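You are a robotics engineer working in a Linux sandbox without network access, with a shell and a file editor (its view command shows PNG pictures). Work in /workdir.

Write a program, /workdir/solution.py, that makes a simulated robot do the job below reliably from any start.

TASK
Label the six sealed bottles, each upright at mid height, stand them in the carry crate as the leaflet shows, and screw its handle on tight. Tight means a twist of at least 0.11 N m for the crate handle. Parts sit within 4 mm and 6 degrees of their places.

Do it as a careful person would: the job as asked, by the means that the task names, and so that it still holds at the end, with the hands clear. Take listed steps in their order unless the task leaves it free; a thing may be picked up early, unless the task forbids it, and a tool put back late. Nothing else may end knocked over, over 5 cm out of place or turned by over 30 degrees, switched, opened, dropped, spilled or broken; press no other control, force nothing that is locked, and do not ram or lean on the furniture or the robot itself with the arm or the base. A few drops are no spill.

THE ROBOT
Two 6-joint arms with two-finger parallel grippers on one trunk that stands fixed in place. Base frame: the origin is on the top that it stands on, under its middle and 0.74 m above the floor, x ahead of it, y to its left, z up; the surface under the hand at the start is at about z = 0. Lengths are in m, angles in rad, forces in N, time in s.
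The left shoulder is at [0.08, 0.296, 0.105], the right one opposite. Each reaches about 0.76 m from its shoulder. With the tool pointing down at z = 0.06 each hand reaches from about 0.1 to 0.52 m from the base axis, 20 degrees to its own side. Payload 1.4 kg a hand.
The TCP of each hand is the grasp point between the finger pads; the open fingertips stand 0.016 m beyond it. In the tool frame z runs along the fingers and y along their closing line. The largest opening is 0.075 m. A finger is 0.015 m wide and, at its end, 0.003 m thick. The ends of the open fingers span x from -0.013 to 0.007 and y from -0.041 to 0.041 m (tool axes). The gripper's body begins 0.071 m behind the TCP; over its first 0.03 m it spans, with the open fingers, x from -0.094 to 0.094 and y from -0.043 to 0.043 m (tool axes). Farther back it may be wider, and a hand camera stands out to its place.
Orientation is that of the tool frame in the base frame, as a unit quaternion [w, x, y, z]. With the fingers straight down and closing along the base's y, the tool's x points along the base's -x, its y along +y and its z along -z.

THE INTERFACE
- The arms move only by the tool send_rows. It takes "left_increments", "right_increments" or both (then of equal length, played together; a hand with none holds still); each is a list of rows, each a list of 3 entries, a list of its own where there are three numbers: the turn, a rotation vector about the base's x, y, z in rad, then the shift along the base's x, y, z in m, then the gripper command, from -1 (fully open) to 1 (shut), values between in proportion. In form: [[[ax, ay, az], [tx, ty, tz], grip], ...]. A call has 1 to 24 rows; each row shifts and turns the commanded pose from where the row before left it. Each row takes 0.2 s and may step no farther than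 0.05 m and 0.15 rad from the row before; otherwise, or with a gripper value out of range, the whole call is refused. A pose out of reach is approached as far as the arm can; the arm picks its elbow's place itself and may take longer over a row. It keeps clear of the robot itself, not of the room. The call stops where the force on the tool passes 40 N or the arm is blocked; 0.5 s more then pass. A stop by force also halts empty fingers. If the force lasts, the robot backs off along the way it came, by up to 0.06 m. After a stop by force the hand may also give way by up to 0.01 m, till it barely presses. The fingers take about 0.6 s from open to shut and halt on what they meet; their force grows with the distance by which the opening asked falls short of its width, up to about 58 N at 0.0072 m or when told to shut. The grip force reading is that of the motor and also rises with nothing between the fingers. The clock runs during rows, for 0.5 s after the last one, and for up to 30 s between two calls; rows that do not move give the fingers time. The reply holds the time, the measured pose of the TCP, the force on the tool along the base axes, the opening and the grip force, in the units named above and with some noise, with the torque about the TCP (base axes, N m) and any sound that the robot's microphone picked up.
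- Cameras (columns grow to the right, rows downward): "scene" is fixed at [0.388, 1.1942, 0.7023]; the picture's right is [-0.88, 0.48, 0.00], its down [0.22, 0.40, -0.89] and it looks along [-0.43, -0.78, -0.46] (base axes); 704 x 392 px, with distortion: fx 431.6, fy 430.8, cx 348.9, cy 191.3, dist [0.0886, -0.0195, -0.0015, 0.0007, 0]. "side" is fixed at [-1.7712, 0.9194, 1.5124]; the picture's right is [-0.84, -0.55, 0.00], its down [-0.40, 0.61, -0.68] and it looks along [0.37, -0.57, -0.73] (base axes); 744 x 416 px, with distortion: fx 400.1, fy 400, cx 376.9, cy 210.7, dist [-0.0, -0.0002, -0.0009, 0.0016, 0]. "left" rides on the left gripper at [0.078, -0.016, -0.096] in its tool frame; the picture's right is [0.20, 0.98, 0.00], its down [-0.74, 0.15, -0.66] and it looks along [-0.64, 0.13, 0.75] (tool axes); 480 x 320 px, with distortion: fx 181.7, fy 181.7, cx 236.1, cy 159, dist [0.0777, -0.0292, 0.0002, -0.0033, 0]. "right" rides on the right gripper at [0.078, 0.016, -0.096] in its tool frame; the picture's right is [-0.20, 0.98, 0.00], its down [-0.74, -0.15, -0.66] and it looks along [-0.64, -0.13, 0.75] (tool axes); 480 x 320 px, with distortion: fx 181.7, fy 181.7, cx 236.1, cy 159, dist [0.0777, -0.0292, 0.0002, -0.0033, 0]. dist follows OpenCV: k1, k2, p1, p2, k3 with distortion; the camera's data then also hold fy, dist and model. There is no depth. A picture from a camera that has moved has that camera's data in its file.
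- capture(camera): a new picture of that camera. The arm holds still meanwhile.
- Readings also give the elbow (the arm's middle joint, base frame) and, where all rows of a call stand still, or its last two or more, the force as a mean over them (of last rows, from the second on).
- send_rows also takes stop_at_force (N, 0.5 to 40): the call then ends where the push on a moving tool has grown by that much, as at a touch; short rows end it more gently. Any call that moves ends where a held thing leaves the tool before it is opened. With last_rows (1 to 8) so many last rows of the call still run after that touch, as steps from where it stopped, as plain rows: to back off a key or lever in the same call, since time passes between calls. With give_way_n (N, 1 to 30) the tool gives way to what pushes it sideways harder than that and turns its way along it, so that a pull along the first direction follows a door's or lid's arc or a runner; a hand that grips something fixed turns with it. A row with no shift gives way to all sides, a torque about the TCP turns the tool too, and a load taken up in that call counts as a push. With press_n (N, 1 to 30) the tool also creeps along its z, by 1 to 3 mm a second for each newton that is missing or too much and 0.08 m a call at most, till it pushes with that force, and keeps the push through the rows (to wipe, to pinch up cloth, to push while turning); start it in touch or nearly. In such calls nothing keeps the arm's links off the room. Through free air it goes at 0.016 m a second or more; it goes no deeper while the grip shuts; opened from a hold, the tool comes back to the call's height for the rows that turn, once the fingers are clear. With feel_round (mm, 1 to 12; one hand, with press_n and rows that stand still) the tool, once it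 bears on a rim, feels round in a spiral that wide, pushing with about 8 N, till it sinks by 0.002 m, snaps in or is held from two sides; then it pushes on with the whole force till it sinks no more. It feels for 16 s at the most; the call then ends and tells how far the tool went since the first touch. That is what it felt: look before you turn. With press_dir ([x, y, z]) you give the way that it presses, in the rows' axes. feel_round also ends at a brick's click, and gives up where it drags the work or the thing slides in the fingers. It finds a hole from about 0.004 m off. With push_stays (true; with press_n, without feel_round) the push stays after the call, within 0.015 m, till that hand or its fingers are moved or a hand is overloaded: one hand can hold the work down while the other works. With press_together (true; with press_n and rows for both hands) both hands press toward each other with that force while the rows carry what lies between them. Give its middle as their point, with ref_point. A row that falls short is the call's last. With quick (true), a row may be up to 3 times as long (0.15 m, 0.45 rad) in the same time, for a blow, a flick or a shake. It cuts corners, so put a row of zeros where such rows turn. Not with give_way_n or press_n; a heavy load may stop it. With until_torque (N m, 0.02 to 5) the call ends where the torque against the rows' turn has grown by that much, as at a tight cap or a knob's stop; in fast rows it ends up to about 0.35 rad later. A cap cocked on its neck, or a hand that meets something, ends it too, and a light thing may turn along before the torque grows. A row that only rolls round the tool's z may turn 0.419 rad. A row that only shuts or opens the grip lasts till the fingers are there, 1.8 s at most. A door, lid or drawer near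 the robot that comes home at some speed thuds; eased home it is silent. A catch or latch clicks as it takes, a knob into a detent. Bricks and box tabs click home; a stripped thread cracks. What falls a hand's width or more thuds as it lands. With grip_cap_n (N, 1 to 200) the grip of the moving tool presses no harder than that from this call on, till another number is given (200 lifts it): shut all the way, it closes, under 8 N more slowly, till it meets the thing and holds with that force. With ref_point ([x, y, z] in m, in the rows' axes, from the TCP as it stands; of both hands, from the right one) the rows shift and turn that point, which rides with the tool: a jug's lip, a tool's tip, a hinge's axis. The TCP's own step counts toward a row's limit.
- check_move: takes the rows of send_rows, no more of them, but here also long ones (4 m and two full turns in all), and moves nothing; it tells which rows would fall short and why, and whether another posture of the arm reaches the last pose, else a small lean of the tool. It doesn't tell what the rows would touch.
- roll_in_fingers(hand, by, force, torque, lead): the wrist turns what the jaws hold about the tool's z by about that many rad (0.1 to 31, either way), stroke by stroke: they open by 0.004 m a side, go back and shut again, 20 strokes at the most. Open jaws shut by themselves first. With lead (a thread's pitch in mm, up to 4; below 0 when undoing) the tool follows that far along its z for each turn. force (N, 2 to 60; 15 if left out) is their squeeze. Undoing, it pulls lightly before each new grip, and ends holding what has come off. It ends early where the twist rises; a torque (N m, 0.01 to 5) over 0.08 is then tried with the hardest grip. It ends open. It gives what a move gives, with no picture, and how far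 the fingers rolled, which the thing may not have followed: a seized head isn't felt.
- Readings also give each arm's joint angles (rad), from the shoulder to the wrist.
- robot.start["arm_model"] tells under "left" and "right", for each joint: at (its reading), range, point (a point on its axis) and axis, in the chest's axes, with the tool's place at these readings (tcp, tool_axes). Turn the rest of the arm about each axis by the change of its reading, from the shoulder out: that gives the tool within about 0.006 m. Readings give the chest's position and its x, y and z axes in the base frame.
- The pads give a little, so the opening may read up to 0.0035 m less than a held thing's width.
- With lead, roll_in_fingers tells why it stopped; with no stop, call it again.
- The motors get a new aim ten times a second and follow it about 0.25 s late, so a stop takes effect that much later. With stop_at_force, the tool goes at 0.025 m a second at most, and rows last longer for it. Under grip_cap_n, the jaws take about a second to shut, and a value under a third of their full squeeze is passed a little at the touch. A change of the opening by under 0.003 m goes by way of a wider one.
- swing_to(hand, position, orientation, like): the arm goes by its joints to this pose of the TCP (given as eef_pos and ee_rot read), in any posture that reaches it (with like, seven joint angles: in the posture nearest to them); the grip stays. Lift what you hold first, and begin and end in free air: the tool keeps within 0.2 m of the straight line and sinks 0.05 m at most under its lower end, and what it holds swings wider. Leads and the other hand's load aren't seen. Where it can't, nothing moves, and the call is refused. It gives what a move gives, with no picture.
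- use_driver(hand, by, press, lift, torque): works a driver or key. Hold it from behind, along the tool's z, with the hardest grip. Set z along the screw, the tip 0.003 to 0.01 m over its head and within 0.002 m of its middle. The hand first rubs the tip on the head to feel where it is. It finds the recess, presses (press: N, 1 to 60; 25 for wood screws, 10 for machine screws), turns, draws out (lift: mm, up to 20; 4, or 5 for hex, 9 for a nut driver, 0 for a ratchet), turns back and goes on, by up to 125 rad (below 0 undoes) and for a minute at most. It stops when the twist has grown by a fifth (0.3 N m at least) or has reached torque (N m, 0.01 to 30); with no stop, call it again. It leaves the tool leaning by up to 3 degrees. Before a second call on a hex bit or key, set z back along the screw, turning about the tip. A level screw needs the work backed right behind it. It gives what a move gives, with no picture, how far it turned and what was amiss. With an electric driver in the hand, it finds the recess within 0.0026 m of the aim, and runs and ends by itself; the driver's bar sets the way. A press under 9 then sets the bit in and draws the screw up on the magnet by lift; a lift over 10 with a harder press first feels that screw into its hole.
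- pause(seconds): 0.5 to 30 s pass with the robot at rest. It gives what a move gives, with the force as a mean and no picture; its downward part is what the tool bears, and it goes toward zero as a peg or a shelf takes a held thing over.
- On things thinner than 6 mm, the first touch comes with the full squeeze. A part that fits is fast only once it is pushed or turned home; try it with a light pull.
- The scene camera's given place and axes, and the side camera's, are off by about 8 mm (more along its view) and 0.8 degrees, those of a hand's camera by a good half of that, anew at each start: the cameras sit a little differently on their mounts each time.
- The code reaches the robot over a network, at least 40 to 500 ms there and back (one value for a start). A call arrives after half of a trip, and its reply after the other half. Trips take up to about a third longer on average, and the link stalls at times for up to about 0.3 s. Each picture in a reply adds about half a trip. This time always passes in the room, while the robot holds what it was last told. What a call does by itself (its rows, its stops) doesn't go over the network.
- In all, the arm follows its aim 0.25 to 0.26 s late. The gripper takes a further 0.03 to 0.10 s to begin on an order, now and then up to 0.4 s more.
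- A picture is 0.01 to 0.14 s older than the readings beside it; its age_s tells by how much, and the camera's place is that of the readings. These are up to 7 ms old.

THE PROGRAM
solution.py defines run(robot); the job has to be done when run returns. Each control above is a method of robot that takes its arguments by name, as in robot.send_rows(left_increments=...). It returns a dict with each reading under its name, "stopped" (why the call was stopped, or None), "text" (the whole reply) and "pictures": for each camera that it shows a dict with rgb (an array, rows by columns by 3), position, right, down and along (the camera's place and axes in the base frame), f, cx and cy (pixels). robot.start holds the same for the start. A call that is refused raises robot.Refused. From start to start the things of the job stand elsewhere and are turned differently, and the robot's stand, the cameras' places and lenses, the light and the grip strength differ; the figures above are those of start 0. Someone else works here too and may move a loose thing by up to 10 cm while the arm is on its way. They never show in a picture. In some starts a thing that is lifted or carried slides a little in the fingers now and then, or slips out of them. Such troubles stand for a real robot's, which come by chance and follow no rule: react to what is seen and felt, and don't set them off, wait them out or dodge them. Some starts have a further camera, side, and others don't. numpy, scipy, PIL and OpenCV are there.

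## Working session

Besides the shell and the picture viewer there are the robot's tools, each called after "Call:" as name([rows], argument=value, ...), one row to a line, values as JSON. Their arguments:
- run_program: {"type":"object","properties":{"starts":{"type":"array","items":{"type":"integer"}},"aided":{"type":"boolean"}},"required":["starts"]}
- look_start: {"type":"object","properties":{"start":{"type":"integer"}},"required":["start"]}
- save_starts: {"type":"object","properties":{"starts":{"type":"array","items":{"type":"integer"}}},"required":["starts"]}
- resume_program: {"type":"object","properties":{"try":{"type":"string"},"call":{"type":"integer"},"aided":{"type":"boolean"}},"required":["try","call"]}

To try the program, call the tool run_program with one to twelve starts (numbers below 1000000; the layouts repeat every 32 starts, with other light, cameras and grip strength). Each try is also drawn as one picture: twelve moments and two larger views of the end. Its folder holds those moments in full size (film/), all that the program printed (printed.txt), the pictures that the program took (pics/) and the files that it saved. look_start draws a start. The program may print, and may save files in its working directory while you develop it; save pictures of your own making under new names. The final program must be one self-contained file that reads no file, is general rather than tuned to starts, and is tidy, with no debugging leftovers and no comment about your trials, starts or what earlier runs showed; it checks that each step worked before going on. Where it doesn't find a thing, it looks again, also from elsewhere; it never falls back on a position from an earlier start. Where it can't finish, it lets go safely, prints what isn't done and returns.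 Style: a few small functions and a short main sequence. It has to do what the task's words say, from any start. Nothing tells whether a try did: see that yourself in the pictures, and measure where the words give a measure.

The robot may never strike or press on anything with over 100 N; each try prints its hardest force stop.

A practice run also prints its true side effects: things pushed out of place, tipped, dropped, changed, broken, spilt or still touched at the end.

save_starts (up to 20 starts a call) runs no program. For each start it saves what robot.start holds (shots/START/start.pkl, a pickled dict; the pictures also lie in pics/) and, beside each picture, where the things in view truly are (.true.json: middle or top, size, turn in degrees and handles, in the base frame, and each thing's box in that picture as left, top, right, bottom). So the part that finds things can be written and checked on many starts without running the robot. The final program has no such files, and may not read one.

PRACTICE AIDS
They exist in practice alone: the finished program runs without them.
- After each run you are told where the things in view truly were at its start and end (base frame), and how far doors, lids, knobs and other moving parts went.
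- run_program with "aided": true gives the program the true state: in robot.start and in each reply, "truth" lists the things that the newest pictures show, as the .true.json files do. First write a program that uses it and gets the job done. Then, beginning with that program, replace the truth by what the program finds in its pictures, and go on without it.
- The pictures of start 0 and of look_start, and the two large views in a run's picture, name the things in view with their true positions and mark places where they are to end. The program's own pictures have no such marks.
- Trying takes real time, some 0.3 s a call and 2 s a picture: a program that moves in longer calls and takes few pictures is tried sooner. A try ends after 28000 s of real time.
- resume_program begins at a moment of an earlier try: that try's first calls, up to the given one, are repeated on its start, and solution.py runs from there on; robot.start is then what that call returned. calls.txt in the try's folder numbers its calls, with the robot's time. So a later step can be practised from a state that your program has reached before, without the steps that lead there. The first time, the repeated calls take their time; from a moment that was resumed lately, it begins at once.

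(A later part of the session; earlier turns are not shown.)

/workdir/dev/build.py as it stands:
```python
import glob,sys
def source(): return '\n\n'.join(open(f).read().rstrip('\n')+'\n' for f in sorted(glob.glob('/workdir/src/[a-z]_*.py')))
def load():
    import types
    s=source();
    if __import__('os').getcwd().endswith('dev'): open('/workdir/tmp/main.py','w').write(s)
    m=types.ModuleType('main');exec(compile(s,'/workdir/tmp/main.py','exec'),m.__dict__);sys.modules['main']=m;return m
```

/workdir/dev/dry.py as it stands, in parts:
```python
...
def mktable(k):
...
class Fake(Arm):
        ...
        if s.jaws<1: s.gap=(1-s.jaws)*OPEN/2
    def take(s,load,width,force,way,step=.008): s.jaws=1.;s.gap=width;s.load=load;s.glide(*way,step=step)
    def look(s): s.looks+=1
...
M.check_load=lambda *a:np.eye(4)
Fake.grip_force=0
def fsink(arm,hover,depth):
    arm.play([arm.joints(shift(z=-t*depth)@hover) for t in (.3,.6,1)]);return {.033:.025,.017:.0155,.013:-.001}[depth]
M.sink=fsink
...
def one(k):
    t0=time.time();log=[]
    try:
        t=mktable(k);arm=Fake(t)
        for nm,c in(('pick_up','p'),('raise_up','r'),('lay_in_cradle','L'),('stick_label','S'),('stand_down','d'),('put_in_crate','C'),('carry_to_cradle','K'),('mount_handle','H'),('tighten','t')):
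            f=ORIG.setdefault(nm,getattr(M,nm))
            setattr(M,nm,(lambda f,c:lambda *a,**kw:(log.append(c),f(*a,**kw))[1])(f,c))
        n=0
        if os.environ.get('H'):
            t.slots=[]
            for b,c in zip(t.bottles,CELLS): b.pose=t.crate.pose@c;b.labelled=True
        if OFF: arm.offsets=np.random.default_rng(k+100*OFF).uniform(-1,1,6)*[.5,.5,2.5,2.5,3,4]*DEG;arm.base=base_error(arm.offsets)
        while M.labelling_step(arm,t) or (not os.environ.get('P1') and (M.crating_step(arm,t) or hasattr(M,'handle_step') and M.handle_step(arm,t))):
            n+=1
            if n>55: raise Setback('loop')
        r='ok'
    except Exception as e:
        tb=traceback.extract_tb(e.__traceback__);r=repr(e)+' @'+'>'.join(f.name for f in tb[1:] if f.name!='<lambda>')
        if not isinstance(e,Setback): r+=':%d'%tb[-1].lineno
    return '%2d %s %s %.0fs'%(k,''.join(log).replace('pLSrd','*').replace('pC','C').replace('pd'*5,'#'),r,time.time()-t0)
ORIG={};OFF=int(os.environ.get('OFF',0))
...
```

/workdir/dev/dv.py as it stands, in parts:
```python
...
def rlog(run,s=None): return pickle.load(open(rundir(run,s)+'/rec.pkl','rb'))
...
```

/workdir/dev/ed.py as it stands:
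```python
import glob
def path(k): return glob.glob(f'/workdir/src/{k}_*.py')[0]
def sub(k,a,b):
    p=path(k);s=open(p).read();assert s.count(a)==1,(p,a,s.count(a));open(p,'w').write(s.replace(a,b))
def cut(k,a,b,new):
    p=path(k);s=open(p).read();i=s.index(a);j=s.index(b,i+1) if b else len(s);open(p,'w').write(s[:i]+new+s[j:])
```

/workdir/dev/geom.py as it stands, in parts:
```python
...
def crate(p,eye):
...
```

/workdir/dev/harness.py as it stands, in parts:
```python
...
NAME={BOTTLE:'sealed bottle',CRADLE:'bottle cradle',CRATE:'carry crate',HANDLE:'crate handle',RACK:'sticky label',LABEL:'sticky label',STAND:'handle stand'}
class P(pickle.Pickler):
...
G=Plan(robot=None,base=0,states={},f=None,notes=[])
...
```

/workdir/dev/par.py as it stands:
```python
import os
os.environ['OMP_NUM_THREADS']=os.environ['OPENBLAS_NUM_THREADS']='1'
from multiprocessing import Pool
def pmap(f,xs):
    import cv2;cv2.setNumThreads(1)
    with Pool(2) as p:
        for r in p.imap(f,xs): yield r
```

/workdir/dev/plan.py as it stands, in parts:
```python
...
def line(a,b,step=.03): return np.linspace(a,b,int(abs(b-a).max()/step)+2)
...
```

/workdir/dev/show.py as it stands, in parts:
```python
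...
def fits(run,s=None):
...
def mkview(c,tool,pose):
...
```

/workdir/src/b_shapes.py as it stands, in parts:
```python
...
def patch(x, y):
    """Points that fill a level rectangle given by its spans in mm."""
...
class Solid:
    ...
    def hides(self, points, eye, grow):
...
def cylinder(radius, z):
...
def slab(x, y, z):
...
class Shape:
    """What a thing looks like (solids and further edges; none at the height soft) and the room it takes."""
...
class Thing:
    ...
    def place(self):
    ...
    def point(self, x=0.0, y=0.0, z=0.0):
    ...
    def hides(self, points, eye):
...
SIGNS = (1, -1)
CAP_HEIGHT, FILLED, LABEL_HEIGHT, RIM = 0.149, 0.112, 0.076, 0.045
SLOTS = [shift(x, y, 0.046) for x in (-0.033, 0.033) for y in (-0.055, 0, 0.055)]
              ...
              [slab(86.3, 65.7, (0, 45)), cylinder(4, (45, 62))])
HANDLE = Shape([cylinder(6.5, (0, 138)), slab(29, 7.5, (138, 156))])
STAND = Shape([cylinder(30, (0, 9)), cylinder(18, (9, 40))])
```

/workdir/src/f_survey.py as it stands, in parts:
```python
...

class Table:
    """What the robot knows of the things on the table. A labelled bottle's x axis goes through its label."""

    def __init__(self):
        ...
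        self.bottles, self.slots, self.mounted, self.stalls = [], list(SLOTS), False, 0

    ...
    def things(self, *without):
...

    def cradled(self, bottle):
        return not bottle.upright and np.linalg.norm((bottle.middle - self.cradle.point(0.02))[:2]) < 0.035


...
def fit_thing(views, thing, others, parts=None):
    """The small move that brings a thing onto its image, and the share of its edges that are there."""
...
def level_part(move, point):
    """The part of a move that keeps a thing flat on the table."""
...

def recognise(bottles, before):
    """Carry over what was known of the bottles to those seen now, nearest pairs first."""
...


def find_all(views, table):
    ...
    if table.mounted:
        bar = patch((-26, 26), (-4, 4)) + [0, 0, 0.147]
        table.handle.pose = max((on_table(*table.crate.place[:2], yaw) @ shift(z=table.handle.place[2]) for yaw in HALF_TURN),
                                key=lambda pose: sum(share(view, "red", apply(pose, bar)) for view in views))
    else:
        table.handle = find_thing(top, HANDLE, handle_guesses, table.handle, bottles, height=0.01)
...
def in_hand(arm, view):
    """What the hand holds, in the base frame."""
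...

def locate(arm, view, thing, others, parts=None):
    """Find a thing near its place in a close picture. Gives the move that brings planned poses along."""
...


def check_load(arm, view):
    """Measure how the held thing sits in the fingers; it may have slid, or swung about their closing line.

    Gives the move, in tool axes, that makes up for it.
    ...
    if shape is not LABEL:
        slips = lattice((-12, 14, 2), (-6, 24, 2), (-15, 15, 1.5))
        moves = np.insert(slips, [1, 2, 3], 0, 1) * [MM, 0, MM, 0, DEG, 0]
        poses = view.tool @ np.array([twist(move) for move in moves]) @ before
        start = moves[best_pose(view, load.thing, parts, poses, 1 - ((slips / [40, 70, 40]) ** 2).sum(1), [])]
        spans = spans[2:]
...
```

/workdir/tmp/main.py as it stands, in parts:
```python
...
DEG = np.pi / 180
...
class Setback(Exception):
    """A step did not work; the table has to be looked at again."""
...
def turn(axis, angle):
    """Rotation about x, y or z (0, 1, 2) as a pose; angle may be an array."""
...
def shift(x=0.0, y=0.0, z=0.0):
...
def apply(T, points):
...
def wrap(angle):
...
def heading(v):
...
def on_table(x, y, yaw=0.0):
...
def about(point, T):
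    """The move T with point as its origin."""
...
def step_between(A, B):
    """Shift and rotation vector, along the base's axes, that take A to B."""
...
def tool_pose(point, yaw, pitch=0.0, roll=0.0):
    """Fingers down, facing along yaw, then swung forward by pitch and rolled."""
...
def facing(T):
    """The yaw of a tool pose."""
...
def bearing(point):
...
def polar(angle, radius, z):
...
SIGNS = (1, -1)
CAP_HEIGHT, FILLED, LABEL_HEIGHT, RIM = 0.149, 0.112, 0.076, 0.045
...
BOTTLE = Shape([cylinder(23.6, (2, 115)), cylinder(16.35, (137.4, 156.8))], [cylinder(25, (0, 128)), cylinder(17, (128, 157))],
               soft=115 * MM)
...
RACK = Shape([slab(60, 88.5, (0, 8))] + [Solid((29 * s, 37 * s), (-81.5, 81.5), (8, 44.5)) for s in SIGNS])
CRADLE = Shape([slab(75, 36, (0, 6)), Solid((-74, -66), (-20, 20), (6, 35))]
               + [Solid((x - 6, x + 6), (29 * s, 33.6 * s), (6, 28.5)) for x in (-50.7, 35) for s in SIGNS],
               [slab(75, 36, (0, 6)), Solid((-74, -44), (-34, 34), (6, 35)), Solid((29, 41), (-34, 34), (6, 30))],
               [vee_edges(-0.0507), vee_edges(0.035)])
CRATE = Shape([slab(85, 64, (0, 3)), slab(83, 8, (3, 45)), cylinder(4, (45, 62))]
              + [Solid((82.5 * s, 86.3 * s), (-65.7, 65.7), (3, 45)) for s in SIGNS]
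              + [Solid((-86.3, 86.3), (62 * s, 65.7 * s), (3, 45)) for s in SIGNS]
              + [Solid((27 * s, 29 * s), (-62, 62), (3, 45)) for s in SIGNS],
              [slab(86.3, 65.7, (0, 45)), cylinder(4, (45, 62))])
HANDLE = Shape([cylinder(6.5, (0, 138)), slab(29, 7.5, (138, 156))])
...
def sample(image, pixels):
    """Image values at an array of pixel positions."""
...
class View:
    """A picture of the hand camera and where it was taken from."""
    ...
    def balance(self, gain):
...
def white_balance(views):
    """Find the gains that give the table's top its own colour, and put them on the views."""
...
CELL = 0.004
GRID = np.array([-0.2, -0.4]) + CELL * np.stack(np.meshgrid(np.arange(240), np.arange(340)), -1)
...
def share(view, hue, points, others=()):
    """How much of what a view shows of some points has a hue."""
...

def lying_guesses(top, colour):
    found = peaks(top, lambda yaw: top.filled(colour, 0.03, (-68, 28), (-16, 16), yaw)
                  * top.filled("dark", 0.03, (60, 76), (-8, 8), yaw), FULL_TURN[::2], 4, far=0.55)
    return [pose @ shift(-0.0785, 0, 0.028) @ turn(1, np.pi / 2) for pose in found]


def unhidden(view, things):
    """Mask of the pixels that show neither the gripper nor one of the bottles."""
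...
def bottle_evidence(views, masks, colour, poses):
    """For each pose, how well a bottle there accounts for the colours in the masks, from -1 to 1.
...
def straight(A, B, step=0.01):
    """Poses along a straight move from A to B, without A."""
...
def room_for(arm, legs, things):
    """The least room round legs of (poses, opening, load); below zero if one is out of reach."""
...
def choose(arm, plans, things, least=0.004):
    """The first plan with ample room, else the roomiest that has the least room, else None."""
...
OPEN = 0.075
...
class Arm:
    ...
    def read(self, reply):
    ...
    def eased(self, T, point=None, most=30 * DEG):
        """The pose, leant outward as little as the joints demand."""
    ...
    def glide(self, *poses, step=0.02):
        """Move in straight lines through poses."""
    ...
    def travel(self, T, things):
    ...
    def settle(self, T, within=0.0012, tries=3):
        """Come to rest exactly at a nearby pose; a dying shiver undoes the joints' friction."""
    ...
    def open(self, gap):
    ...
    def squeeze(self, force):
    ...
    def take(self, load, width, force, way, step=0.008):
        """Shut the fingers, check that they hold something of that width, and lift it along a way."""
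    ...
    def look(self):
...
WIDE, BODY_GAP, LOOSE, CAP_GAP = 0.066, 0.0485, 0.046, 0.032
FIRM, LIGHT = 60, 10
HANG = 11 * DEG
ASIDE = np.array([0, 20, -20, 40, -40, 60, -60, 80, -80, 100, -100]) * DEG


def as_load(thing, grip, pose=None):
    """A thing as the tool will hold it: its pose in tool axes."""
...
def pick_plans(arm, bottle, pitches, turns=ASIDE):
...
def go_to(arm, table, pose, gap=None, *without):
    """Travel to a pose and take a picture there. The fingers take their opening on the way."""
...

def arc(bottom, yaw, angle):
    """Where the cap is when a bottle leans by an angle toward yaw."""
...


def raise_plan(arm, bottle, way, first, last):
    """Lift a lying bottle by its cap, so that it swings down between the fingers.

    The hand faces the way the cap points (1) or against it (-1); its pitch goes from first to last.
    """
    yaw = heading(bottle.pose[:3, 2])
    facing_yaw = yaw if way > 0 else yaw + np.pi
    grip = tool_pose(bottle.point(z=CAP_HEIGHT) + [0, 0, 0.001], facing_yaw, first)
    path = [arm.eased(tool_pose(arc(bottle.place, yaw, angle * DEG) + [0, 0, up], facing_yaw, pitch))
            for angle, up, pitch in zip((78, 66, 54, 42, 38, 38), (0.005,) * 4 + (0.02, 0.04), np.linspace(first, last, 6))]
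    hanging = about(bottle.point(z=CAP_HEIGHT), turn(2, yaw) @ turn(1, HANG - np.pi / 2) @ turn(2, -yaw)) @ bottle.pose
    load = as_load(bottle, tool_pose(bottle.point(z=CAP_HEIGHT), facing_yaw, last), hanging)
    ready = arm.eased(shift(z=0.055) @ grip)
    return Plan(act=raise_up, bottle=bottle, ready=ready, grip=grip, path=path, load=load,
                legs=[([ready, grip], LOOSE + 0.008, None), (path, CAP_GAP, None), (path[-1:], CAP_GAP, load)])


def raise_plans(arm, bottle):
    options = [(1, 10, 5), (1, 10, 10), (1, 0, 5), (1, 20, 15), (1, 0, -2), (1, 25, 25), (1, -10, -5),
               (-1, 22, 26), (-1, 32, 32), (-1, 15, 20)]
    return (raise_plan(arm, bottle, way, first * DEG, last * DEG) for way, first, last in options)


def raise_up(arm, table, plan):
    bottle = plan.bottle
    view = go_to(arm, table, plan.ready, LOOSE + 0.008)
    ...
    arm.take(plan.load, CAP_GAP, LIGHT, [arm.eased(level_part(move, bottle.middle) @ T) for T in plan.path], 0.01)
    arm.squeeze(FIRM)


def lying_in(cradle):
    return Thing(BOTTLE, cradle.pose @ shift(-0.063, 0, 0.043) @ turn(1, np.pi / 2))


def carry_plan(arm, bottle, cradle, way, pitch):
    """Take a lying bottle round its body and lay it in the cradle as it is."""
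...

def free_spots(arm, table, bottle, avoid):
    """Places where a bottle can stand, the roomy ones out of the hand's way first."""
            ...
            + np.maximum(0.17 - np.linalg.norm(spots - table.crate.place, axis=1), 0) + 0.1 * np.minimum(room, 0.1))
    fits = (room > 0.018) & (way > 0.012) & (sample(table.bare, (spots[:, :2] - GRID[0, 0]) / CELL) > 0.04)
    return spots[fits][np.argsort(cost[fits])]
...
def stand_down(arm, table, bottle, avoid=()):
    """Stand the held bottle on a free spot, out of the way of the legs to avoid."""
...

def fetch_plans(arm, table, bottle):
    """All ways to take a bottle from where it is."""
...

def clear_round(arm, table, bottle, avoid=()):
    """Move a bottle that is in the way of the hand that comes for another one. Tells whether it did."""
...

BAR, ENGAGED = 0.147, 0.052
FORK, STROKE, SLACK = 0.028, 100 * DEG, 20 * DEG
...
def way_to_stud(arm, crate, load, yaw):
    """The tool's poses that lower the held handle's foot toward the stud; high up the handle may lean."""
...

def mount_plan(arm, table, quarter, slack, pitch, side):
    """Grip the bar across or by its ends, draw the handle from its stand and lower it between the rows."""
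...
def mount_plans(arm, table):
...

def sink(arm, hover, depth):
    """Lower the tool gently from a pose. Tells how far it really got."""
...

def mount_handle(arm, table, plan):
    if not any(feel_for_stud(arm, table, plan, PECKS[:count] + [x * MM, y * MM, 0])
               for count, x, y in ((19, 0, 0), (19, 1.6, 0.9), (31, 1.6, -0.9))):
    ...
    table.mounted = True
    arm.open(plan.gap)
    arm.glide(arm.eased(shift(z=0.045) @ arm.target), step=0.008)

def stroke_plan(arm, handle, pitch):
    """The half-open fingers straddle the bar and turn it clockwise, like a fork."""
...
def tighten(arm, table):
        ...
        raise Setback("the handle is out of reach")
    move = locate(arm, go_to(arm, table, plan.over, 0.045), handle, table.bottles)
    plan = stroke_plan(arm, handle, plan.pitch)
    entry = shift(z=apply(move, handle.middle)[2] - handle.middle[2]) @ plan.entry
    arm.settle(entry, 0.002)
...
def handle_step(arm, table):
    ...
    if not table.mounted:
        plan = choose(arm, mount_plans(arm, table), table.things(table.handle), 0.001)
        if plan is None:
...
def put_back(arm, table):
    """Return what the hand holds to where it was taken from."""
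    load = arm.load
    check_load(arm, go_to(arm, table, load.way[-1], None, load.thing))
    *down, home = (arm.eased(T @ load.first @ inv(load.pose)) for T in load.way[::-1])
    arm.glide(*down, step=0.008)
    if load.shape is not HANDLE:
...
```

```bash
cd /workdir/dev; cat > /tmp/e1.py <<'EOF'
from ed import *
sub('f','''def check_load(arm, view):
    """Measure how the held thing sits in the fingers; it may have slid, or swung about their closing line.
''','''def check_load(arm, view, swing=15):
    """Measure how the held thing sits in the fingers; it may have slid, or swung by some degrees about their closing line.
''')
sub('f','''(-15, 15, 1.5))''','''(-swing, swing, 1.5))''')
sub('f','''[40, 70, 40]''','''[40, 70, 2.7 * swing]''')
sub('g','''    arm.squeeze(FIRM)


def lying_in''','''    arm.squeeze(FIRM)
    check_load(arm, arm.look(), 33)


def lying_in''')
sub('g','''/ CELL) > 0.04)''','''/ CELL) > 0.055)''')
EOF
PYTHONPATH=. python /tmp/e1.py
cat > ver.py <<'EOF'
"""ver.py: hits and tint of close fits, at the right place and with the thing displaced"""
from par import *
from show import *
from harness import NAME
import re
HUE={CRADLE:'wood',CRATE:'white',RACK:'dark',HANDLE:'red'}
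def measure(v,th,parts,O):
    move,hits=fit_thing([v],th,O,parts);P=move@th.pose
    core=apply(P,th.shape.bulk[0].core());own=share(v,th.colour or HUE[th.shape],apply(P,th.shape.bulk[-1 if th.shape is HANDLE else 0].core()),O)
    ev=bottle_evidence([v],[v.clear],th.colour,P[None])[0] if th.colour else 0
    return move,(hits,share(v,'table',core,O),own,ev)
def one(d):
    out=[];rng=np.random.default_rng(0);run,s=os.path.basename(d).split('_start');C,F,st=fits(int(run),s)
    g=white_balance([View(c['pic'],c['gap']) for c in list(C.values())[:19]]);cnt={}
    for n,(shape,pose,move,parts,others,tool,cam) in F:
        if n not in C or sum(m==n for m,_ in F)>1: continue
        nm=NAME[shape].split()[-1]+('' if pose[2,2]>.7 else 'L');cnt[nm]=cnt.get(nm,0)+1
        if shape is BOTTLE and cnt[nm]%2: continue
        v=mkview(C[n],tool,cam);v.balance(g);O=[Thing(s,p) for s,p in others];col=None
        if shape is BOTTLE: col=max(('amber','green'),key=lambda h:share(v,h,apply(move@pose,BOTTLE.bulk[0].core())))
        m,good=measure(v,Thing(shape,pose,col),parts,O);bad=[]
        for k in range(2):
            a=rng.uniform(0,7);r=rng.uniform(.03,.1);S=shift(r*np.cos(a),r*np.sin(a))
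            m2,b=measure(v,Thing(shape,S@pose,col),parts,O)
            if np.linalg.norm(apply(m2@S@pose,shape.middle)-apply(m@pose,shape.middle))>.008: bad.append(b)
        out.append((nm,os.path.basename(d),n,good,bad))
    return out
if __name__=='__main__':
    R=sum(pmap(one,sum((sorted(glob.glob(f'/workdir/runs/{r}_*')) for r in sys.argv[1:]),[])),[]);pickle.dump(R,open('../tmp/ver.pkl','wb'))
    for nm in sorted({r[0] for r in R}):
        X=[r for r in R if r[0]==nm];G=np.array([r[3] for r in X]);B=np.array(sum((r[4] for r in X),[]))
        print(nm,len(G),len(B))
        for k,t in enumerate(('hits','table','own','ev')):
            if G[:,k].any(): print('   ',t,'good',np.percentile(G[:,k],[0,5,25,50,95,100]),'bad',np.percentile(B[:,k],[0,25,50,75,95,100]))
EOF
time python ver.py 038
```

```text
bottle 41 78
    hits good [0.29 0.34 0.42 0.49 0.6  0.65] bad [0.   0.12 0.18 0.23 0.31 0.5 ]
    own good [0.26 0.39 0.5  0.64 0.94 0.96] bad [0.   0.   0.   0.21 0.72 0.82]
    ev good [0.16 0.18 0.21 0.24 0.37 0.41] bad [-0.82 -0.4  -0.21 -0.06  0.25  0.43]
bottleL 39 76
    hits good [0.34 0.36 0.43 0.46 0.56 0.62] bad [0.   0.11 0.18 0.25 0.36 0.43]
    own good [0.   0.   0.   0.38 0.67 0.88] bad [0.   0.   0.   0.12 0.71 0.77]
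    ev good [0.05 0.06 0.08 0.29 0.4  0.44] bad [-1.12 -0.55 -0.24 -0.12  0.    0.11]
cradle 27 54
    hits good [0.34 0.35 0.42 0.45 0.56 0.61] bad [0.   0.   0.13 0.19 0.31 0.39]
    own good [0.56 0.73 0.84 0.87 0.91 0.91] bad [0.   0.   0.   0.32 0.71 0.87]
crate 26 52
    hits good [0.47 0.48 0.5  0.54 0.6  0.64] bad [0.05 0.19 0.24 0.29 0.37 0.4 ]
    table good [0.   0.   0.   0.   0.02 0.05] bad [0.   0.   0.02 0.23 0.69 0.83]
    own good [0.06 0.1  0.29 0.66 0.92 0.94] bad [0.   0.17 0.32 0.46 0.87 0.89]
handle 27 54
    hits good [0.15 0.22 0.34 0.4  0.56 0.57] bad [0.   0.16 0.21 0.26 0.32 0.4 ]
    table good [0.   0.   0.   0.   0.   0.13] bad [0.   0.   0.   0.16 0.95 0.98]
    own good [0.02 0.33 0.73 0.8  0.89 0.91] bad [0.   0.   0.   0.01 0.4  0.89]
label 43 86
    hits good [0.17 0.19 0.37 0.59 0.69 0.71] bad [0.07 0.14 0.18 0.22 0.4  0.45]
    table good [0.   0.   0.   0.   0.1  0.12] bad [0.   0.1  0.22 0.54 0.76 0.83]
    own good [0.16 0.17 0.31 0.52 0.67 0.73] bad [0.   0.12 0.22 0.34 0.53 0.73]
real	1m30.236s
user	2m32.291s
sys	0m9.882s
```

```bash
cd /workdir/dev; cat > /tmp/e1.py <<'EOF'
from ed import *
sub('b','''HANDLE = Shape([cylinder(6.5, (0, 138)), slab(29, 7.5, (138, 156))])''','''HANDLE = Shape([slab(29, 7.5, (138, 156)), cylinder(6.5, (0, 138))])''')
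cut('f','def locate','def check_load','''def is_there(view, thing, pose, hits, others):
    """Whether the share of edges found, and the colours at a pose, are those of a thing."""
    core = apply(pose, thing.shape.bulk[0].core())
    if thing.shape is BOTTLE:
        mask = unhidden(view, [o for o in others if o.shape is BOTTLE and o.hides(core, view.eye).any()])
        return hits > 0.2 and bottle_evidence([view], [mask], thing.colour, pose[None])[0] > 0
    least_hits, hue, least_share = LOOKS[thing.shape]
    return hits > least_hits and share(view, hue, core, others) >= least_share and share(view, "table", core, others) < 0.2


def locate(arm, view, thing, others, parts=None):
    """Find a thing near its place in a close picture. Gives the move that brings planned poses along."""
    others = others + in_hand(arm, view)
    move, hits = fit_thing([view], thing, others, parts)
    if not is_there(view, thing, move @ thing.pose, hits, others):
        raise Setback("a thing is not where it was")
    thing.pose, thing.confirmed = level_part(move, thing.middle) @ thing.pose, True
    return move


''')
sub('f','''

class Table:''','''
# For each shape: the least share of its edges that must be found, its hue and the least share of that.
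LOOKS = {CRADLE: (0.22, "wood", 0.4), CRATE: (0.35, "white", 0), HANDLE: (0.12, "red", 0.25), RACK: (0.15, "dark", 0.08)}


class Table:''')
sub('f','''        bar = patch((-26, 26), (-4, 4)) + [0, 0, 0.147]
        table.handle.pose = max((on_table(*table.crate.place[:2], yaw) @ shift(z=table.handle.place[2]) for yaw in HALF_TURN),
                                key=lambda pose: sum(share(view, "red", apply(pose, bar)) for view in views))
''','''        table.handle = Thing(HANDLE, shift(*table.crate.place[:2], table.handle.place[2]))
        find_bar(views, table.handle)
''')
sub('f','''def recognise(''','''def find_bar(views, handle):
    """Turn a standing handle to where its bar is reddest."""
    bar = patch((-26, 26), (-4, 4)) + [0, 0, BAR]
    handle.pose = max((handle.pose @ turn(2, yaw) for yaw in HALF_TURN),
                      key=lambda pose: sum(share(view, "red", apply(pose, bar)) for view in views))


def recognise(''')
sub('b','''CAP_HEIGHT, FILLED, LABEL_HEIGHT, RIM = 0.149, 0.112, 0.076, 0.045''','''CAP_HEIGHT, FILLED, LABEL_HEIGHT, BAR = 0.149, 0.112, 0.076, 0.147''')
sub('j','''BAR, ENGAGED = 0.147, 0.052''','''ENGAGED, HANDY = 0.052, 24 * DEG''')
cut('j','def mount_plan(','def sink','''def draw_plan(arm, handle, quarter, slack, pitch):
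    """Grip the bar across or by its ends and draw the handle from its stand."""
    bar, (gap, width) = handle.point(z=BAR), ((0.045, 0.015), (OPEN, 0.058))[quarter % 2]
    turned = about(bar, turn(2, slack)) @ handle.pose
    grip = tool_pose(bar, heading(turned[:3, 0]) + quarter * np.pi / 2, pitch)
    ready, drawn = arm.eased(shift(z=0.03) @ grip @ shift(z=-0.02)), shift(z=0.034) @ grip
    lifted, load = arm.eased(shift(z=0.02) @ drawn), as_load(handle, grip, turned)
    handy = as_load(handle, grip @ turn(1, pitch - HANDY), turned) if pitch > HANDY + 8 * DEG else load
    return Plan(ready=ready, grip=grip, drawn=drawn, lifted=lifted, load=load, handy=handy, gap=gap, width=width,
                legs=[([ready, grip], gap, None), ([drawn], width, None), ([lifted], width, load)])


def draw_plans(arm, handle):
    quarters = sorted(range(4), key=lambda q: abs(wrap(heading(handle.pose[:3, 0]) + q * np.pi / 2 - bearing(handle.place))))
    for slack, pitch, quarter in product((0, 15, -15), (24, 30, 37, 44, 52, 60), quarters[:2]):
        yield draw_plan(arm, handle, quarter, slack * DEG, pitch * DEG)


def take_handle(arm, table, plan):
    handle = table.handle
    view = go_to(arm, table, plan.ready, plan.gap)
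    move = locate(arm, view, handle, table.things(handle))
    arm.settle(move @ plan.grip)
    arm.take(plan.load, plan.width, 40, [move @ plan.drawn, arm.eased(move @ plan.lifted)], 0.004)


def regrip_plan(arm, spot, wanted):
    """With the handle's foot on a spot, the hand swings round the bar till the handle has the wanted pose in it."""
    held = inv(arm.load.pose)
    standing = on_table(*spot[:2], bearing(spot) - facing(held))
    path = [standing @ held, *straight(standing @ held, standing @ inv(wanted), 0.004)]
    hover, clear = (arm.eased(shift(z=0.025) @ T) for T in (path[0], path[-1]))
    return Plan(spot=spot, hover=hover, path=path, clear=clear, legs=[([hover, *path[::4], clear], arm.gap, None)])


def regrip(arm, table, wanted):
    """Give the held handle another pose in the fingers, if it is far from that."""
    for _ in range(3):
        if abs(step_between(arm.load.pose, wanted)[1][1]) < 7 * DEG:
            return
        spots = free_spots(arm, table, table.handle, [])
        plan = choose(arm, (regrip_plan(arm, spot, wanted) for spot in spots), table.things(table.handle))
        if plan is None:
            raise Setback("no room to take the handle anew")
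        arm.travel(plan.hover, table.things(table.handle))
        touched = shift(z=0.012 - sink(arm, shift(z=0.012) @ plan.path[0], 0.022) - 0.003)
        arm.glide(touched @ plan.path[0], step=0.004)
        arm.squeeze(6)
        arm.glide(*(touched @ T for T in plan.path), step=0.004)
        arm.squeeze(40)
        arm.load.pose = wanted
        arm.glide(plan.clear, step=0.006)
        check_load(arm, arm.look(), 33)


def stud_plan(arm, crate, side):
    """Look at the crate from a side, then lower the held handle between the rows."""
    yaw, back = bearing(crate.place) - np.round(facing(inv(arm.load.pose)) / np.pi * 2) * np.pi / 2, bearing(crate.place) + side
    path = way_to_stud(arm, crate, arm.load, yaw)
    look = arm.eased(shift(-0.135 * np.cos(back), -0.135 * np.sin(back), 0.01) @ path[-1])
    return Plan(look=look, yaw=yaw, legs=[([look, path[0]], arm.gap, arm.load), (path, arm.gap, None)])


''')
sub('j','''def mount_handle(arm, table, plan):
    if not any(''','''def mount_handle(arm, table):
    plan = choose(arm, (stud_plan(arm, table.crate, side * DEG) for side in (0, 25, -25, 50, -50)), table.things(table.handle), -0.004)
    if plan is None:
        raise Setback("the stud is out of reach")
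    if not any(''')
sub('j','''    arm.open(plan.gap)
    arm.glide(arm.eased(shift(z=0.045) @ arm.target), step=0.008)''','''    arm.open(arm.load.gap)
    arm.glide(arm.eased(shift(z=0.045) @ arm.target), step=0.008)''')
sub('j','''    move = locate(arm, go_to(arm, table, plan.over, 0.045), handle, table.bottles)
    plan = stroke_plan(arm, handle, plan.pitch)
''','''    view = go_to(arm, table, plan.over, 0.045)
    if not handle.confirmed:
        find_bar([view], handle)
    move = locate(arm, view, handle, table.bottles)
    plan = stroke_plan(arm, handle, plan.pitch)
    arm.glide(plan.over)
''')
sub('j','''        plan = choose(arm, mount_plans(arm, table), table.things(table.handle), 0.001)''','''        plan = choose(arm, draw_plans(arm, table.handle), table.things(table.handle), 0.001)''')
sub('j','''        mount_handle(arm, table, plan)''','''        regrip(arm, table, plan.handy.pose)
        mount_handle(arm, table)''')
sub('k','''    load = arm.load
    check_load(arm, go_to''','''    load = arm.load
    if load.shape is HANDLE:
        regrip(arm, table, load.first)
    check_load(arm, go_to''')
EOF
PYTHONPATH=. python /tmp/e1.py; grep -n "RIM" ../src/*.py; sed -n 1,40p rec.py
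```

```text
"""dev wrapper: records every call so that a run can be replayed offline"""
import pickle,time
class Rec:
    def __init__(s,robot): s.robot=robot;s.start=robot.start;s.Refused=robot.Refused;s.log=[('start',{},dict(robot.start))];s.truth=robot.start.get('truth');s.last=robot.start
    def __getattr__(s,name):
        def call(**kw):
            r=getattr(s.robot,name)(**kw);s.log.append((name,kw,r))
            if r.get('truth') is not None and name=='capture': s.truth=r['truth']
            if name!='capture': s.last=r
            return r
        return call
    def save(s): pickle.dump(s.log,open('rec.pkl','wb'))
```

```bash
cd /workdir/dev; cat > /tmp/e1.py <<'EOF'
from ed import *
sub('j','''bearing(crate.place) - np.round(facing(inv(arm.load.pose)) / np.pi * 2) * np.pi / 2, bearing''','''bearing(crate.place) - facing(inv(arm.load.pose)), bearing''')
s=open('dry.py').read()
s=s.replace("s.jaws=1.;s.gap=width;s.load=load;","load.way,load.gap,load.first,load.width=[s.target,*way],s.gap,load.pose,width;s.jaws=1.;s.gap=width;s.load=load;")
s=s.replace("{.033:.025,","{.022:.012,.033:.025,").replace("Fake.grip_force=0","Fake.grip_force=0;M.find_bar=lambda *a:None")
s=s.replace("('tighten','t'))","('tighten','t'),('regrip_plan','g'))").replace(".replace('pd'*5,'#')",".replace('pd'*5,'#').replace('g'*10,'G')")
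open('dry.py','w').write(s)
EOF
PYTHONPATH=. python /tmp/e1.py; H=1 python dry.py | tr '\n' '|'; echo
cat > cov.py <<'EOF'
"""which lying poses can be fetched on an empty table"""
from dry import *
t=mktable(12);arm=Fake(t);t.bottles=[]
for r in np.arange(.12,.56,.04):
    row=''
    for a in range(-180,180,15):
        c=polar(20*DEG,r,.025);b=Thing(BOTTLE,shift(*c)@turn(2,(20+a)*DEG)@turn(1,np.pi/2)@shift(z=-.0785))
        ok=lambda plans:choose(arm,plans,[],.001) is not None
        P=list(raise_plans(arm,b))
        grab=[Plan(legs=[([arm.eased(shift(z=.06)@g),g],OPEN,None)]) for g in (tool_pose(b.point(z=.062),heading(w*b.pose[:3,2]),p*DEG) for w in SIGNS for p in(5,-5,15,-12,25,35))]
        row+='R' if ok(P[:7]) else 'r' if ok(P[7:]) else 'g' if ok(grab) else '.'
    print('%.2f'%r,row)
EOF
python cov.py
```

```text
 0 gggHtttttttt ok 2s| 2 Htttttttt ok 1s| 3 Htttttttt ok 2s| 4 Htttttttt ok 2s| 5 ggHtttttttt ok 2s| 6 ggHtttttttt ok 2s| 7 Htttttttt ok 2s| 8 ggHtttttttt ok 2s| 9 ggHtttttttt ok 2s|10 Htttttttt ok 2s|11 Htttttttt ok 2s|12 Htttttttt ok 2s|13 Htttttttt ok 1s|14 Htttttttt ok 1s|15 Htttttttt ok 1s|16 Htttttttt ok 1s|17 ggHtttttttt ok 2s|18 Htttttttt ok 2s|19 Htttttttt ok 2s|20 Htttttttt ok 2s|21 Htttttttt ok 2s|22 Htttttttt ok 2s|23 gggHtttttttt ok 2s|24 Htttttttt ok 2s|25 Htttttttt ok 2s|26 Htttttttt ok 2s|27 Htttttttt ok 1s|28 Htttttttt ok 2s|29 Htttttttt ok 2s|30 Htttttttt ok 2s|31 Htttttttt ok 2s|
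0.12 gggggRRRRRRRRRRRRRRRgg..
0.16 gggRRRRRRRRRRRRRRRRRRRgg
0.20 ggrRRRRRRRRRRRRRRRRRRRrg
0.24 grrrRRRRRRRRRRRRRRRRRrrg
0.28 rrrrRRRRRRRRRRRRRRRRRrrr
0.32 rrrrRRRRRRRRRRRRRRRRRrrr
0.36 rrrrRRRRRRRRRRRRRRRRRrrr
0.40 rrrrRRRRRRRRRRRRRRRRRrrr
0.44 rrrrRRRRRRRRRRRRRRRRRrrr
0.48 rrrrRRRRRRRRRRRRRRRRRrrr
0.52 rrrrR...ggggggggg...Rrrr
0.56 rrrr.....ggggggg.....rrr
```

```bash
cd /workdir; wc -l src/*.py | tail -1; diff -rq src src_bak_038; grep -n "def regrip\|def is_there\|def lengthwise_error\|def white_balance\|def find_bar" src/*.py; sed -n '/^\[2[0-9] /,/^\[6[0-9] /p' runs/038_start400031/log.txt | cut -c1-160 | head -30
```

```text
 2033 total
Files src/b_shapes.py and src_bak_038/b_shapes.py differ
Files src/c_vision.py and src_bak_038/c_vision.py differ
Files src/d_search.py and src_bak_038/d_search.py differ
Files src/e_motion.py and src_bak_038/e_motion.py differ
Files src/f_survey.py and src_bak_038/f_survey.py differ
Files src/g_bottles.py and src_bak_038/g_bottles.py differ
Files src/h_labels.py and src_bak_038/h_labels.py differ
Files src/j_handle.py and src_bak_038/j_handle.py differ
Files src/k_main.py and src_bak_038/k_main.py differ
src/c_vision.py:121:def white_balance(views):
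src/f_survey.py:69:def lengthwise_error(view, pose):
src/f_survey.py:135:def find_bar(views, handle):
src/f_survey.py:206:def is_there(view, thing, pose, hits, others):
src/j_handle.py:42:def regrip_plan(arm, spot, wanted):
src/j_handle.py:51:def regrip(arm, table, wanted):
```

```bash
cd /workdir/dev; grep -n "PRINT setback" -B12 ../runs/038_start300008/log.txt | cut -c1-170 | sed -n 1,60p | grep -A14 -m1 "take_label" ; cat > /tmp/q.py <<'EOF'
from dv import *
import re
for d in sorted(glob.glob('/workdir/runs/03[5-8]_*')):
    if not os.path.exists(d+'/rec.pkl'): continue
    L=pickle.load(open(d+'/rec.pkl','rb'))
    for k,(n,kw,r) in enumerate(L):
        s=r.get('stopped')
        if s and 'torque' not in s or 'thud' in r.get('text',''):
            print(os.path.basename(d),k,n,len(kw.get('left_increments',[])),'t%.0f'%r.get('clock',0),np.round(r.get('left_eef_pos',0),3),r.get('left_finger_gap'),s,[l for l in r['text'].split('\n') if 'thud' in l or 'sound' in l])
EOF
PYTHONPATH=$PYTHONPATH:. python /tmp/q.py | cut -c1-260
```

```text
63-[115 t239] take_label
64-   117 fit label views 1 move [ 0.5 -0.   1.1] rot [-0.2  0.3 -0. ] hits 0.71 
65-      share table 0.18
66-   119 settle [ 0.1 -0.4  0.1] [-0.1  0.1 -0.2] pitch 5
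67-   124 gap 36.7 > 36.7
68-[124 t258] stick_label r 0.21 az -21
69-   126 load [-0.7  0.  -0.4] [-0.  -0.3 -0. ] err [ 0.2 -2.1] z 116.0 tilt 1 yaw 178.7/180.0
70-   126 fit bottle views 1 move [ 0.2 -4.  -0.3] rot [-0.   0.   0.9] hits 0.67 err [-0.6 -3.1] z 43.0 tilt 90 yaw -90.8/0.0
71-      share table 0.00
72-   128 STOP stopped in row 8 (left hand): the held thing left the tool; the commanded pose is now the measured one 
73:   128 PRINT setback: stopped in row 8 (left hand): the held thing left the tool; the commanded pose is now the measured one
--
89-   169 fit handle views 19 move [ 1.5 -0.1 -0.6] rot [ 0.   0.  -0.3] hits 0.24 err [-33.5  17.9] z 88.0 tilt 0 yaw 154.7/-98.0
90-   169 fit bottle views 19 move [-0.1  1.1 -2.2] rot [ 0.1 -0.6  0. ] hits 0.54 err [2.9 4.1] z 79.0 tilt 0 yaw 151.5/-131.0
91-   169 label 74.5 true height 78.5 spin err 1.3 radial 22.5
036_start200006 189 send_rows 12 t405 [0.42 0.18 0.19] 0.032 stopped in row 1 (left hand): the force on the tool passed its limit at 40 N (the readings are from after the stop); the commanded pose is now the measured one []
037_start200002 690 send_rows 24 t1640 [0.43 0.42 0.19] 0.0285 stopped in row 4 (left hand): the held thing left the tool; the commanded pose is now the measured one []
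038_start300008 128 send_rows 12 t270 [0.25 0.23 0.09] 0.0261 stopped in row 8 (left hand): the held thing left the tool; the commanded pose is now the measured one []
038_start400012 222 send_rows 24 t466 [0.34 0.25 0.34] 0.0001 stopped in row 13 (left hand): the held thing left the tool; the commanded pose is now the measured one ['heard: thud']
038_start400023 596 send_rows 19 t1238 [0.23 0.08 0.27] 0.0003 stopped in row 19 (left hand): the held thing left the tool; the commanded pose is now the measured one ['heard: thud']
```

```bash
cd /workdir/dev; cat > /tmp/q.py <<'EOF'
from dv import *
L=rlog(38,300008)
for k in range(123,140):
    n,kw,r=L[k]
    T=[(np.round(1000*np.array(t['centre'])).astype(int).tolist(),t['tilt'],t['yaw']) for t in r.get('truth') or [] if t['name']=='sticky label' and t['centre'][1]>.17 and t['centre'][0]<.3]
    print(k,n[:4],'t%.1f'%r.get('clock',0),np.round(1000*np.array(r.get('left_eef_pos',0))),r.get('left_finger_gap'),r.get('left_gripper_force'),T)
for s,k0 in((400012,217),(400023,591)):
    L=rlog(38,s)
    for k in range(k0,k0+7):
        n,kw,r=L[k];print(s,k,n[:4],len(kw.get('left_increments',[])),'t%.1f'%r.get('clock',0),np.round(1000*np.array(r.get('left_eef_pos',0))),r.get('left_finger_gap'))
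EOF
PYTHONPATH=$PYTHONPATH:. python /tmp/q.py | cut -c1-200
```

```text
123 send t256.3 [273.  -4.  45.] 0.0367 8.1 [([238, 501, 79], 90, -121.0)]
124 send t258.5 [274.  -4.  83.] 0.0367 8.3 [([238, 501, 79], 90, -121.0)]
125 send t263.3 [253. 160. 118.] 0.0367 8.0 [([238, 501, 79], 90, -121.0)]
126 capt t0.0 0 None None [([238, 501, 79], 90, -121.0)]
127 send t267.6 [253. 230.  89.] 0.0367 8.1 [([238, 501, 79], 90, -121.0), ([251, 227, 87], 1, -180.0)]
128 send t269.6 [253. 229.  88.] 0.0261 0.1 [([238, 501, 79], 90, -121.0), ([254, 228, 85], 65, 177.0)]
129 send t270.8 [253. 230.  88.] 0.0379 0.1 [([238, 501, 79], 90, -121.0), ([238, 229, 82], 116, 0.0)]
130 send t272.6 [254. 229. 130.] 0.0379 0.0 [([238, 501, 79], 90, -121.0), ([186, 222, 4], 177, -29.0)]
131 send t277.8 [155. 151. 238.] 0.0379 0.0 [([238, 501, 79], 90, -121.0), ([186, 222, 4], 180, -29.0)]
132 send t279.0 [156. 152. 238.] 0.0751 0.1 [([238, 501, 79], 90, -121.0), ([186, 222, 4], 180, -29.0)]
133 capt t0.0 0 None None [([238, 501, 79], 90, -121.0), ([186, 222, 4], 180, -29.0)]
134 send t280.4 [208. 203. 238.] 0.0751 0.1 [([238, 501, 79], 90, -121.0), ([186, 222, 4], 180, -29.0)]
135 capt t0.0 0 None None [([238, 501, 79], 90, -121.0), ([186, 222, 4], 180, -29.0)]
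136 send t281.9 [235. 286. 238.] 0.0751 0.0 [([238, 501, 79], 90, -121.0), ([186, 222, 4], 180, -29.0)]
137 capt t0.0 0 None None [([238, 501, 79], 90, -121.0), ([186, 222, 4], 180, -29.0)]
138 send t283.4 [217. 373. 238.] 0.0751 0.0 [([238, 501, 79], 90, -121.0), ([186, 222, 4], 180, -29.0)]
139 capt t0.0 0 None None [([238, 501, 79], 90, -121.0), ([186, 222, 4], 180, -29.0)]
400012 217 send 15 t455.3 [316. 500. 150.] 0.0658
400012 218 send 12 t458.4 [316. 498. 148.] 0.0658
400012 219 send 1 t460.0 [316. 498. 148.] 0.0316
400012 220 send 3 t461.3 [316. 498. 148.] 0.0316
400012 221 send 3 t462.6 [312. 496. 160.] 0.0316
400012 222 send 24 t466.0 [336. 249. 340.] 0.0001
400012 223 send 2 t467.3 [336. 251. 340.] 0.012
400023 591 send 12 t1227.3 [282. 365. 146.] 0.0658
400023 592 send 12 t1230.3 [282. 366. 147.] 0.0658
400023 593 send 1 t1231.3 [282. 366. 147.] 0.0319
400023 594 send 3 t1232.5 [282. 366. 147.] 0.0319
400023 595 send 3 t1233.6 [280. 365. 162.] 0.0319
400023 596 send 19 t1238.0 [231.  78. 273.] 0.0003
400023 597 send 2 t1239.2 [231.  78. 273.] 0.0119
```

```bash
cd /workdir/dev; cat > /tmp/e1.py <<'EOF'
from ed import *
cut('g','def raise_plan(','def raise_up','''def raise_plan(arm, bottle, way, first, last):
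    """Lift a lying bottle by its cap, so that it swings down between the fingers.

    The hand faces the way the cap points (1) or against it (-1); its pitch goes from first to last.
    In the second case it grips higher, or the bottle's shoulder would catch on the fingertips.
    """
    yaw, height = heading(bottle.pose[:3, 2]), CAP_HEIGHT + 0.003 * (way < 0)
    cap, facing_yaw = bottle.point(z=height), yaw if way > 0 else yaw + np.pi
    grip = tool_pose(cap + [0, 0, 0.001], facing_yaw, first)
    arc = (apply(shift(*bottle.place) @ turn(2, yaw) @ turn(1, angle * DEG), [0, 0, height]) for angle in (78, 66, 54, 42, 38, 38))
    path = [arm.eased(tool_pose(point + [0, 0, up], facing_yaw, pitch))
            for point, up, pitch in zip(arc, (0.005,) * 4 + (0.02, 0.04), np.linspace(first, last, 6))]
    hanging = about(cap, turn(2, yaw) @ turn(1, HANG - np.pi / 2) @ turn(2, -yaw)) @ bottle.pose
    load = as_load(bottle, tool_pose(cap, facing_yaw, last), hanging)
    ready = arm.eased(shift(z=0.055) @ grip)
    return Plan(act=raise_up, bottle=bottle, ready=ready, grip=grip, path=path, load=load,
                legs=[([ready, grip], LOOSE + 0.008, None), (path, CAP_GAP, None), (path[-1:], CAP_GAP, load)])


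def raise_plans(arm, bottle, ways=SIGNS):
    pitches = {1: [(10, 5), (10, 10), (0, 5), (20, 15), (0, -2), (25, 25), (-10, -5)], -1: [(22, 26), (32, 32), (15, 20)]}
    return (raise_plan(arm, bottle, way, first * DEG, last * DEG) for way in ways for first, last in pitches[way])


''')
cut('g','def arc(','def raise_plan(','')
cut('g','def carry_plan','def free_spots','''def body_grip(bottle, way, pitch, height=0.062):
    return tool_pose(bottle.point(z=height) + [0, 0, 0.002], heading(way * bottle.pose[:3, 2]), pitch)


def carry_plan(arm, bottle, goal, way, pitch):
    """Take a lying bottle round its body and lay it down level, where the goal lies."""
    grip, place = body_grip(bottle, way, pitch), body_grip(goal, way, pitch, 0.066)
    ready, hover, load = arm.eased(shift(z=0.06) @ grip), arm.eased(shift(z=0.05) @ place), as_load(bottle, grip)
    return Plan(act=carry_level, bottle=bottle, goal=goal, ready=ready, grip=grip, hover=hover, place=place, load=load,
                legs=[([ready, grip], OPEN, None), ([ready, hover], BODY_GAP, load), ([place], 0.064, None)])


def carry_level(arm, table, plan):
    bottle, move = plan.bottle, np.eye(4)
    view = go_to(arm, table, plan.ready, OPEN)
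    seen = locate(arm, view, bottle, table.things(bottle))
    arm.settle(seen @ plan.grip)
    arm.take(plan.load, BODY_GAP, 35, [seen @ shift(z=0.012) @ plan.grip, seen @ plan.ready])
    view = go_to(arm, table, plan.hover, None, bottle)
    if table.cradled(plan.goal):
        move = locate(arm, view, table.cradle, table.things(bottle, table.cradle))
    arm.settle(move @ shift(z=0.012) @ plan.place, 0.002)
    arm.glide(move @ shift(z=-0.005) @ plan.place, step=0.004)
    bottle.pose, bottle.spin_known = level_part(move, plan.goal.middle) @ plan.goal.pose, False
    arm.open(0.064)
    arm.glide(move @ plan.hover, step=0.012)


def turning_plans(arm, table, bottle, avoid):
    """Ways to lay a lying bottle on a free spot, turned so that it can be raised from there."""
    spots, others = free_spots(arm, table, bottle, avoid)[:40], table.things(bottle)
    for way, pitch in product(SIGNS, LEVEL_PITCHES):
        if room_for(arm, carry_plan(arm, bottle, bottle, way, pitch).legs, others) > 0.001:
            for spot, aside in product(spots, (0, 45, -45, 90, -90)):
                goal = Thing(BOTTLE, lying_at(spot, bearing(spot) + aside * DEG))
                if min(table.bare_round(goal.point(z=z)) for z in (0.02, 0.14)) > 0.04:
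                    plan = carry_plan(arm, bottle, goal, way, pitch)
                    plan.legs += [([plan.place], BODY_GAP, plan.load)] + next(raise_plans(arm, goal)).legs
                    yield plan


''')
sub('g','''(sample(table.bare, (spots[:, :2] - GRID[0, 0]) / CELL) > 0.055)''','''(table.bare_round(spots) > 0.055)''')
sub('f','''    def cradled(self, bottle):''','''    def bare_round(self, points):
        """How far the table's top reaches round points without an end or a leaflet."""
        return sample(self.bare, (points[..., :2] - GRID[0, 0]) / CELL)

    def cradled(self, bottle):''')
sub('d','''    return [pose @ shift(-0.0785, 0, 0.028) @ turn(1, np.pi / 2) for pose in found]''','''    return [lying_at(pose[:3, 3], heading(pose[:3, 0])) for pose in found]''')
sub('d','''def lying_guesses''','''def lying_at(spot, yaw):
    """The pose of a bottle that lies with its middle over a spot and its cap toward yaw."""
    return on_table(*spot[:2], yaw) @ shift(-0.0785, 0, 0.026) @ turn(1, np.pi / 2)


def lying_guesses''')
sub('g','''HANG = 11 * DEG
''','''HANG = 11 * DEG
LEVEL_PITCHES = np.array([5, -5, 15, -12, 25]) * DEG
''')
cut('g','def fetch_plans','def clear_round','''def fetch_plans(arm, table, bottle, ways=SIGNS):
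    """All ways to take a bottle from where it is."""
    if bottle.upright:
        yield from pick_plans(arm, bottle, (20, 30, 40, 48, 55))
        return
    if not any(map(table.cradled, table.bottles)):
        yield from (carry_plan(arm, bottle, lying_in(table.cradle), *grip) for grip in product(SIGNS, LEVEL_PITCHES))
    yield from raise_plans(arm, bottle, ways)


def move_bottle(arm, table, bottles, avoid=()):
    """Put one of some bottles somewhere else. Tells whether one could be got at."""
    for bottle in bottles:
        others = table.things(bottle)
        plan = choose(arm, fetch_plans(arm, table, bottle, [1]), others, 0.001)
        if not (plan or bottle.upright):
            plan = choose(arm, turning_plans(arm, table, bottle, avoid), others) or choose(arm, raise_plans(arm, bottle), others, 0.001)
        if plan:
            plan.act(arm, table, plan)
            if arm.load:
                stand_down(arm, table, bottle, avoid)
            return True
    return False


''')
for f in('dry.py','harness.py'):
    s=open(f).read().replace('carry_to_cradle','carry_level');open(f,'w').write(s)
EOF
PYTHONPATH=. python /tmp/e1.py; time python dry.py | tr '\n' '|'
```

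```text
 0 ******CCCCCCgggHtttttttt ok 20s| 2 ******CCCCCCHtttttttt ok 15s| 3 *****pd*CCCCCCHtttttttt ok 18s| 4 ******CCCCCCHtttttttt ok 15s| 5 ******CCCCCCggHtttttttt ok 15s| 6 ******CCCCCCggHtttttttt ok 14s| 7 ******CCCCCCHtttttttt ok 17s| 8 KSrd*****CCCCCCggHtttttttt ok 21s| 9 ******CCCCCCggHtttttttt ok 15s|10 ******CCCCCCHtttttttt ok 15s|11 ******CCCCCCHtttttttt ok 20s|12 ******CCCCCCHtttttttt ok 18s|13 ******CCCCCCHtttttttt ok 15s|14 ******CCCCCCHtttttttt ok 18s|15 *****pL Setback('a place is out of reach') @labelling_step>plan_with_room 16s|16 ******CCCCCCHtttttttt ok 16s|17 ******CCCCCCggHtttttttt ok 17s|18 ******CCCCCCHtttttttt ok 19s|19 pdpdKSrd*****CCCCCCHtttttttt ok 27s|20 ******CCCCCCHtttttttt ok 15s|21 ******CCCCCCHtttttttt ok 17s|22 ******CCCCCCHtttttttt ok 17s|23 ******CCCCCCgggHtttttttt ok 22s|24 *****pd*CCCCCCHtttttttt ok 20s|25 ******CCCCCCHtttttttt ok 17s|26 ******CCCCCCHtttttttt ok 18s|27 ******CCCCCCHtttttttt ok 19s|28 ******CCCCCCHtttttttt ok 19s|29 ******CCCCCCHtttttttt ok 29s|30 rd******CCCCCCHtttttttt ok 33s|31 KSrdrd****pd*CCCCCCHtttttttt ok 44s|
real	5m21.447s
user	9m55.009s
sys	0m0.161s
```

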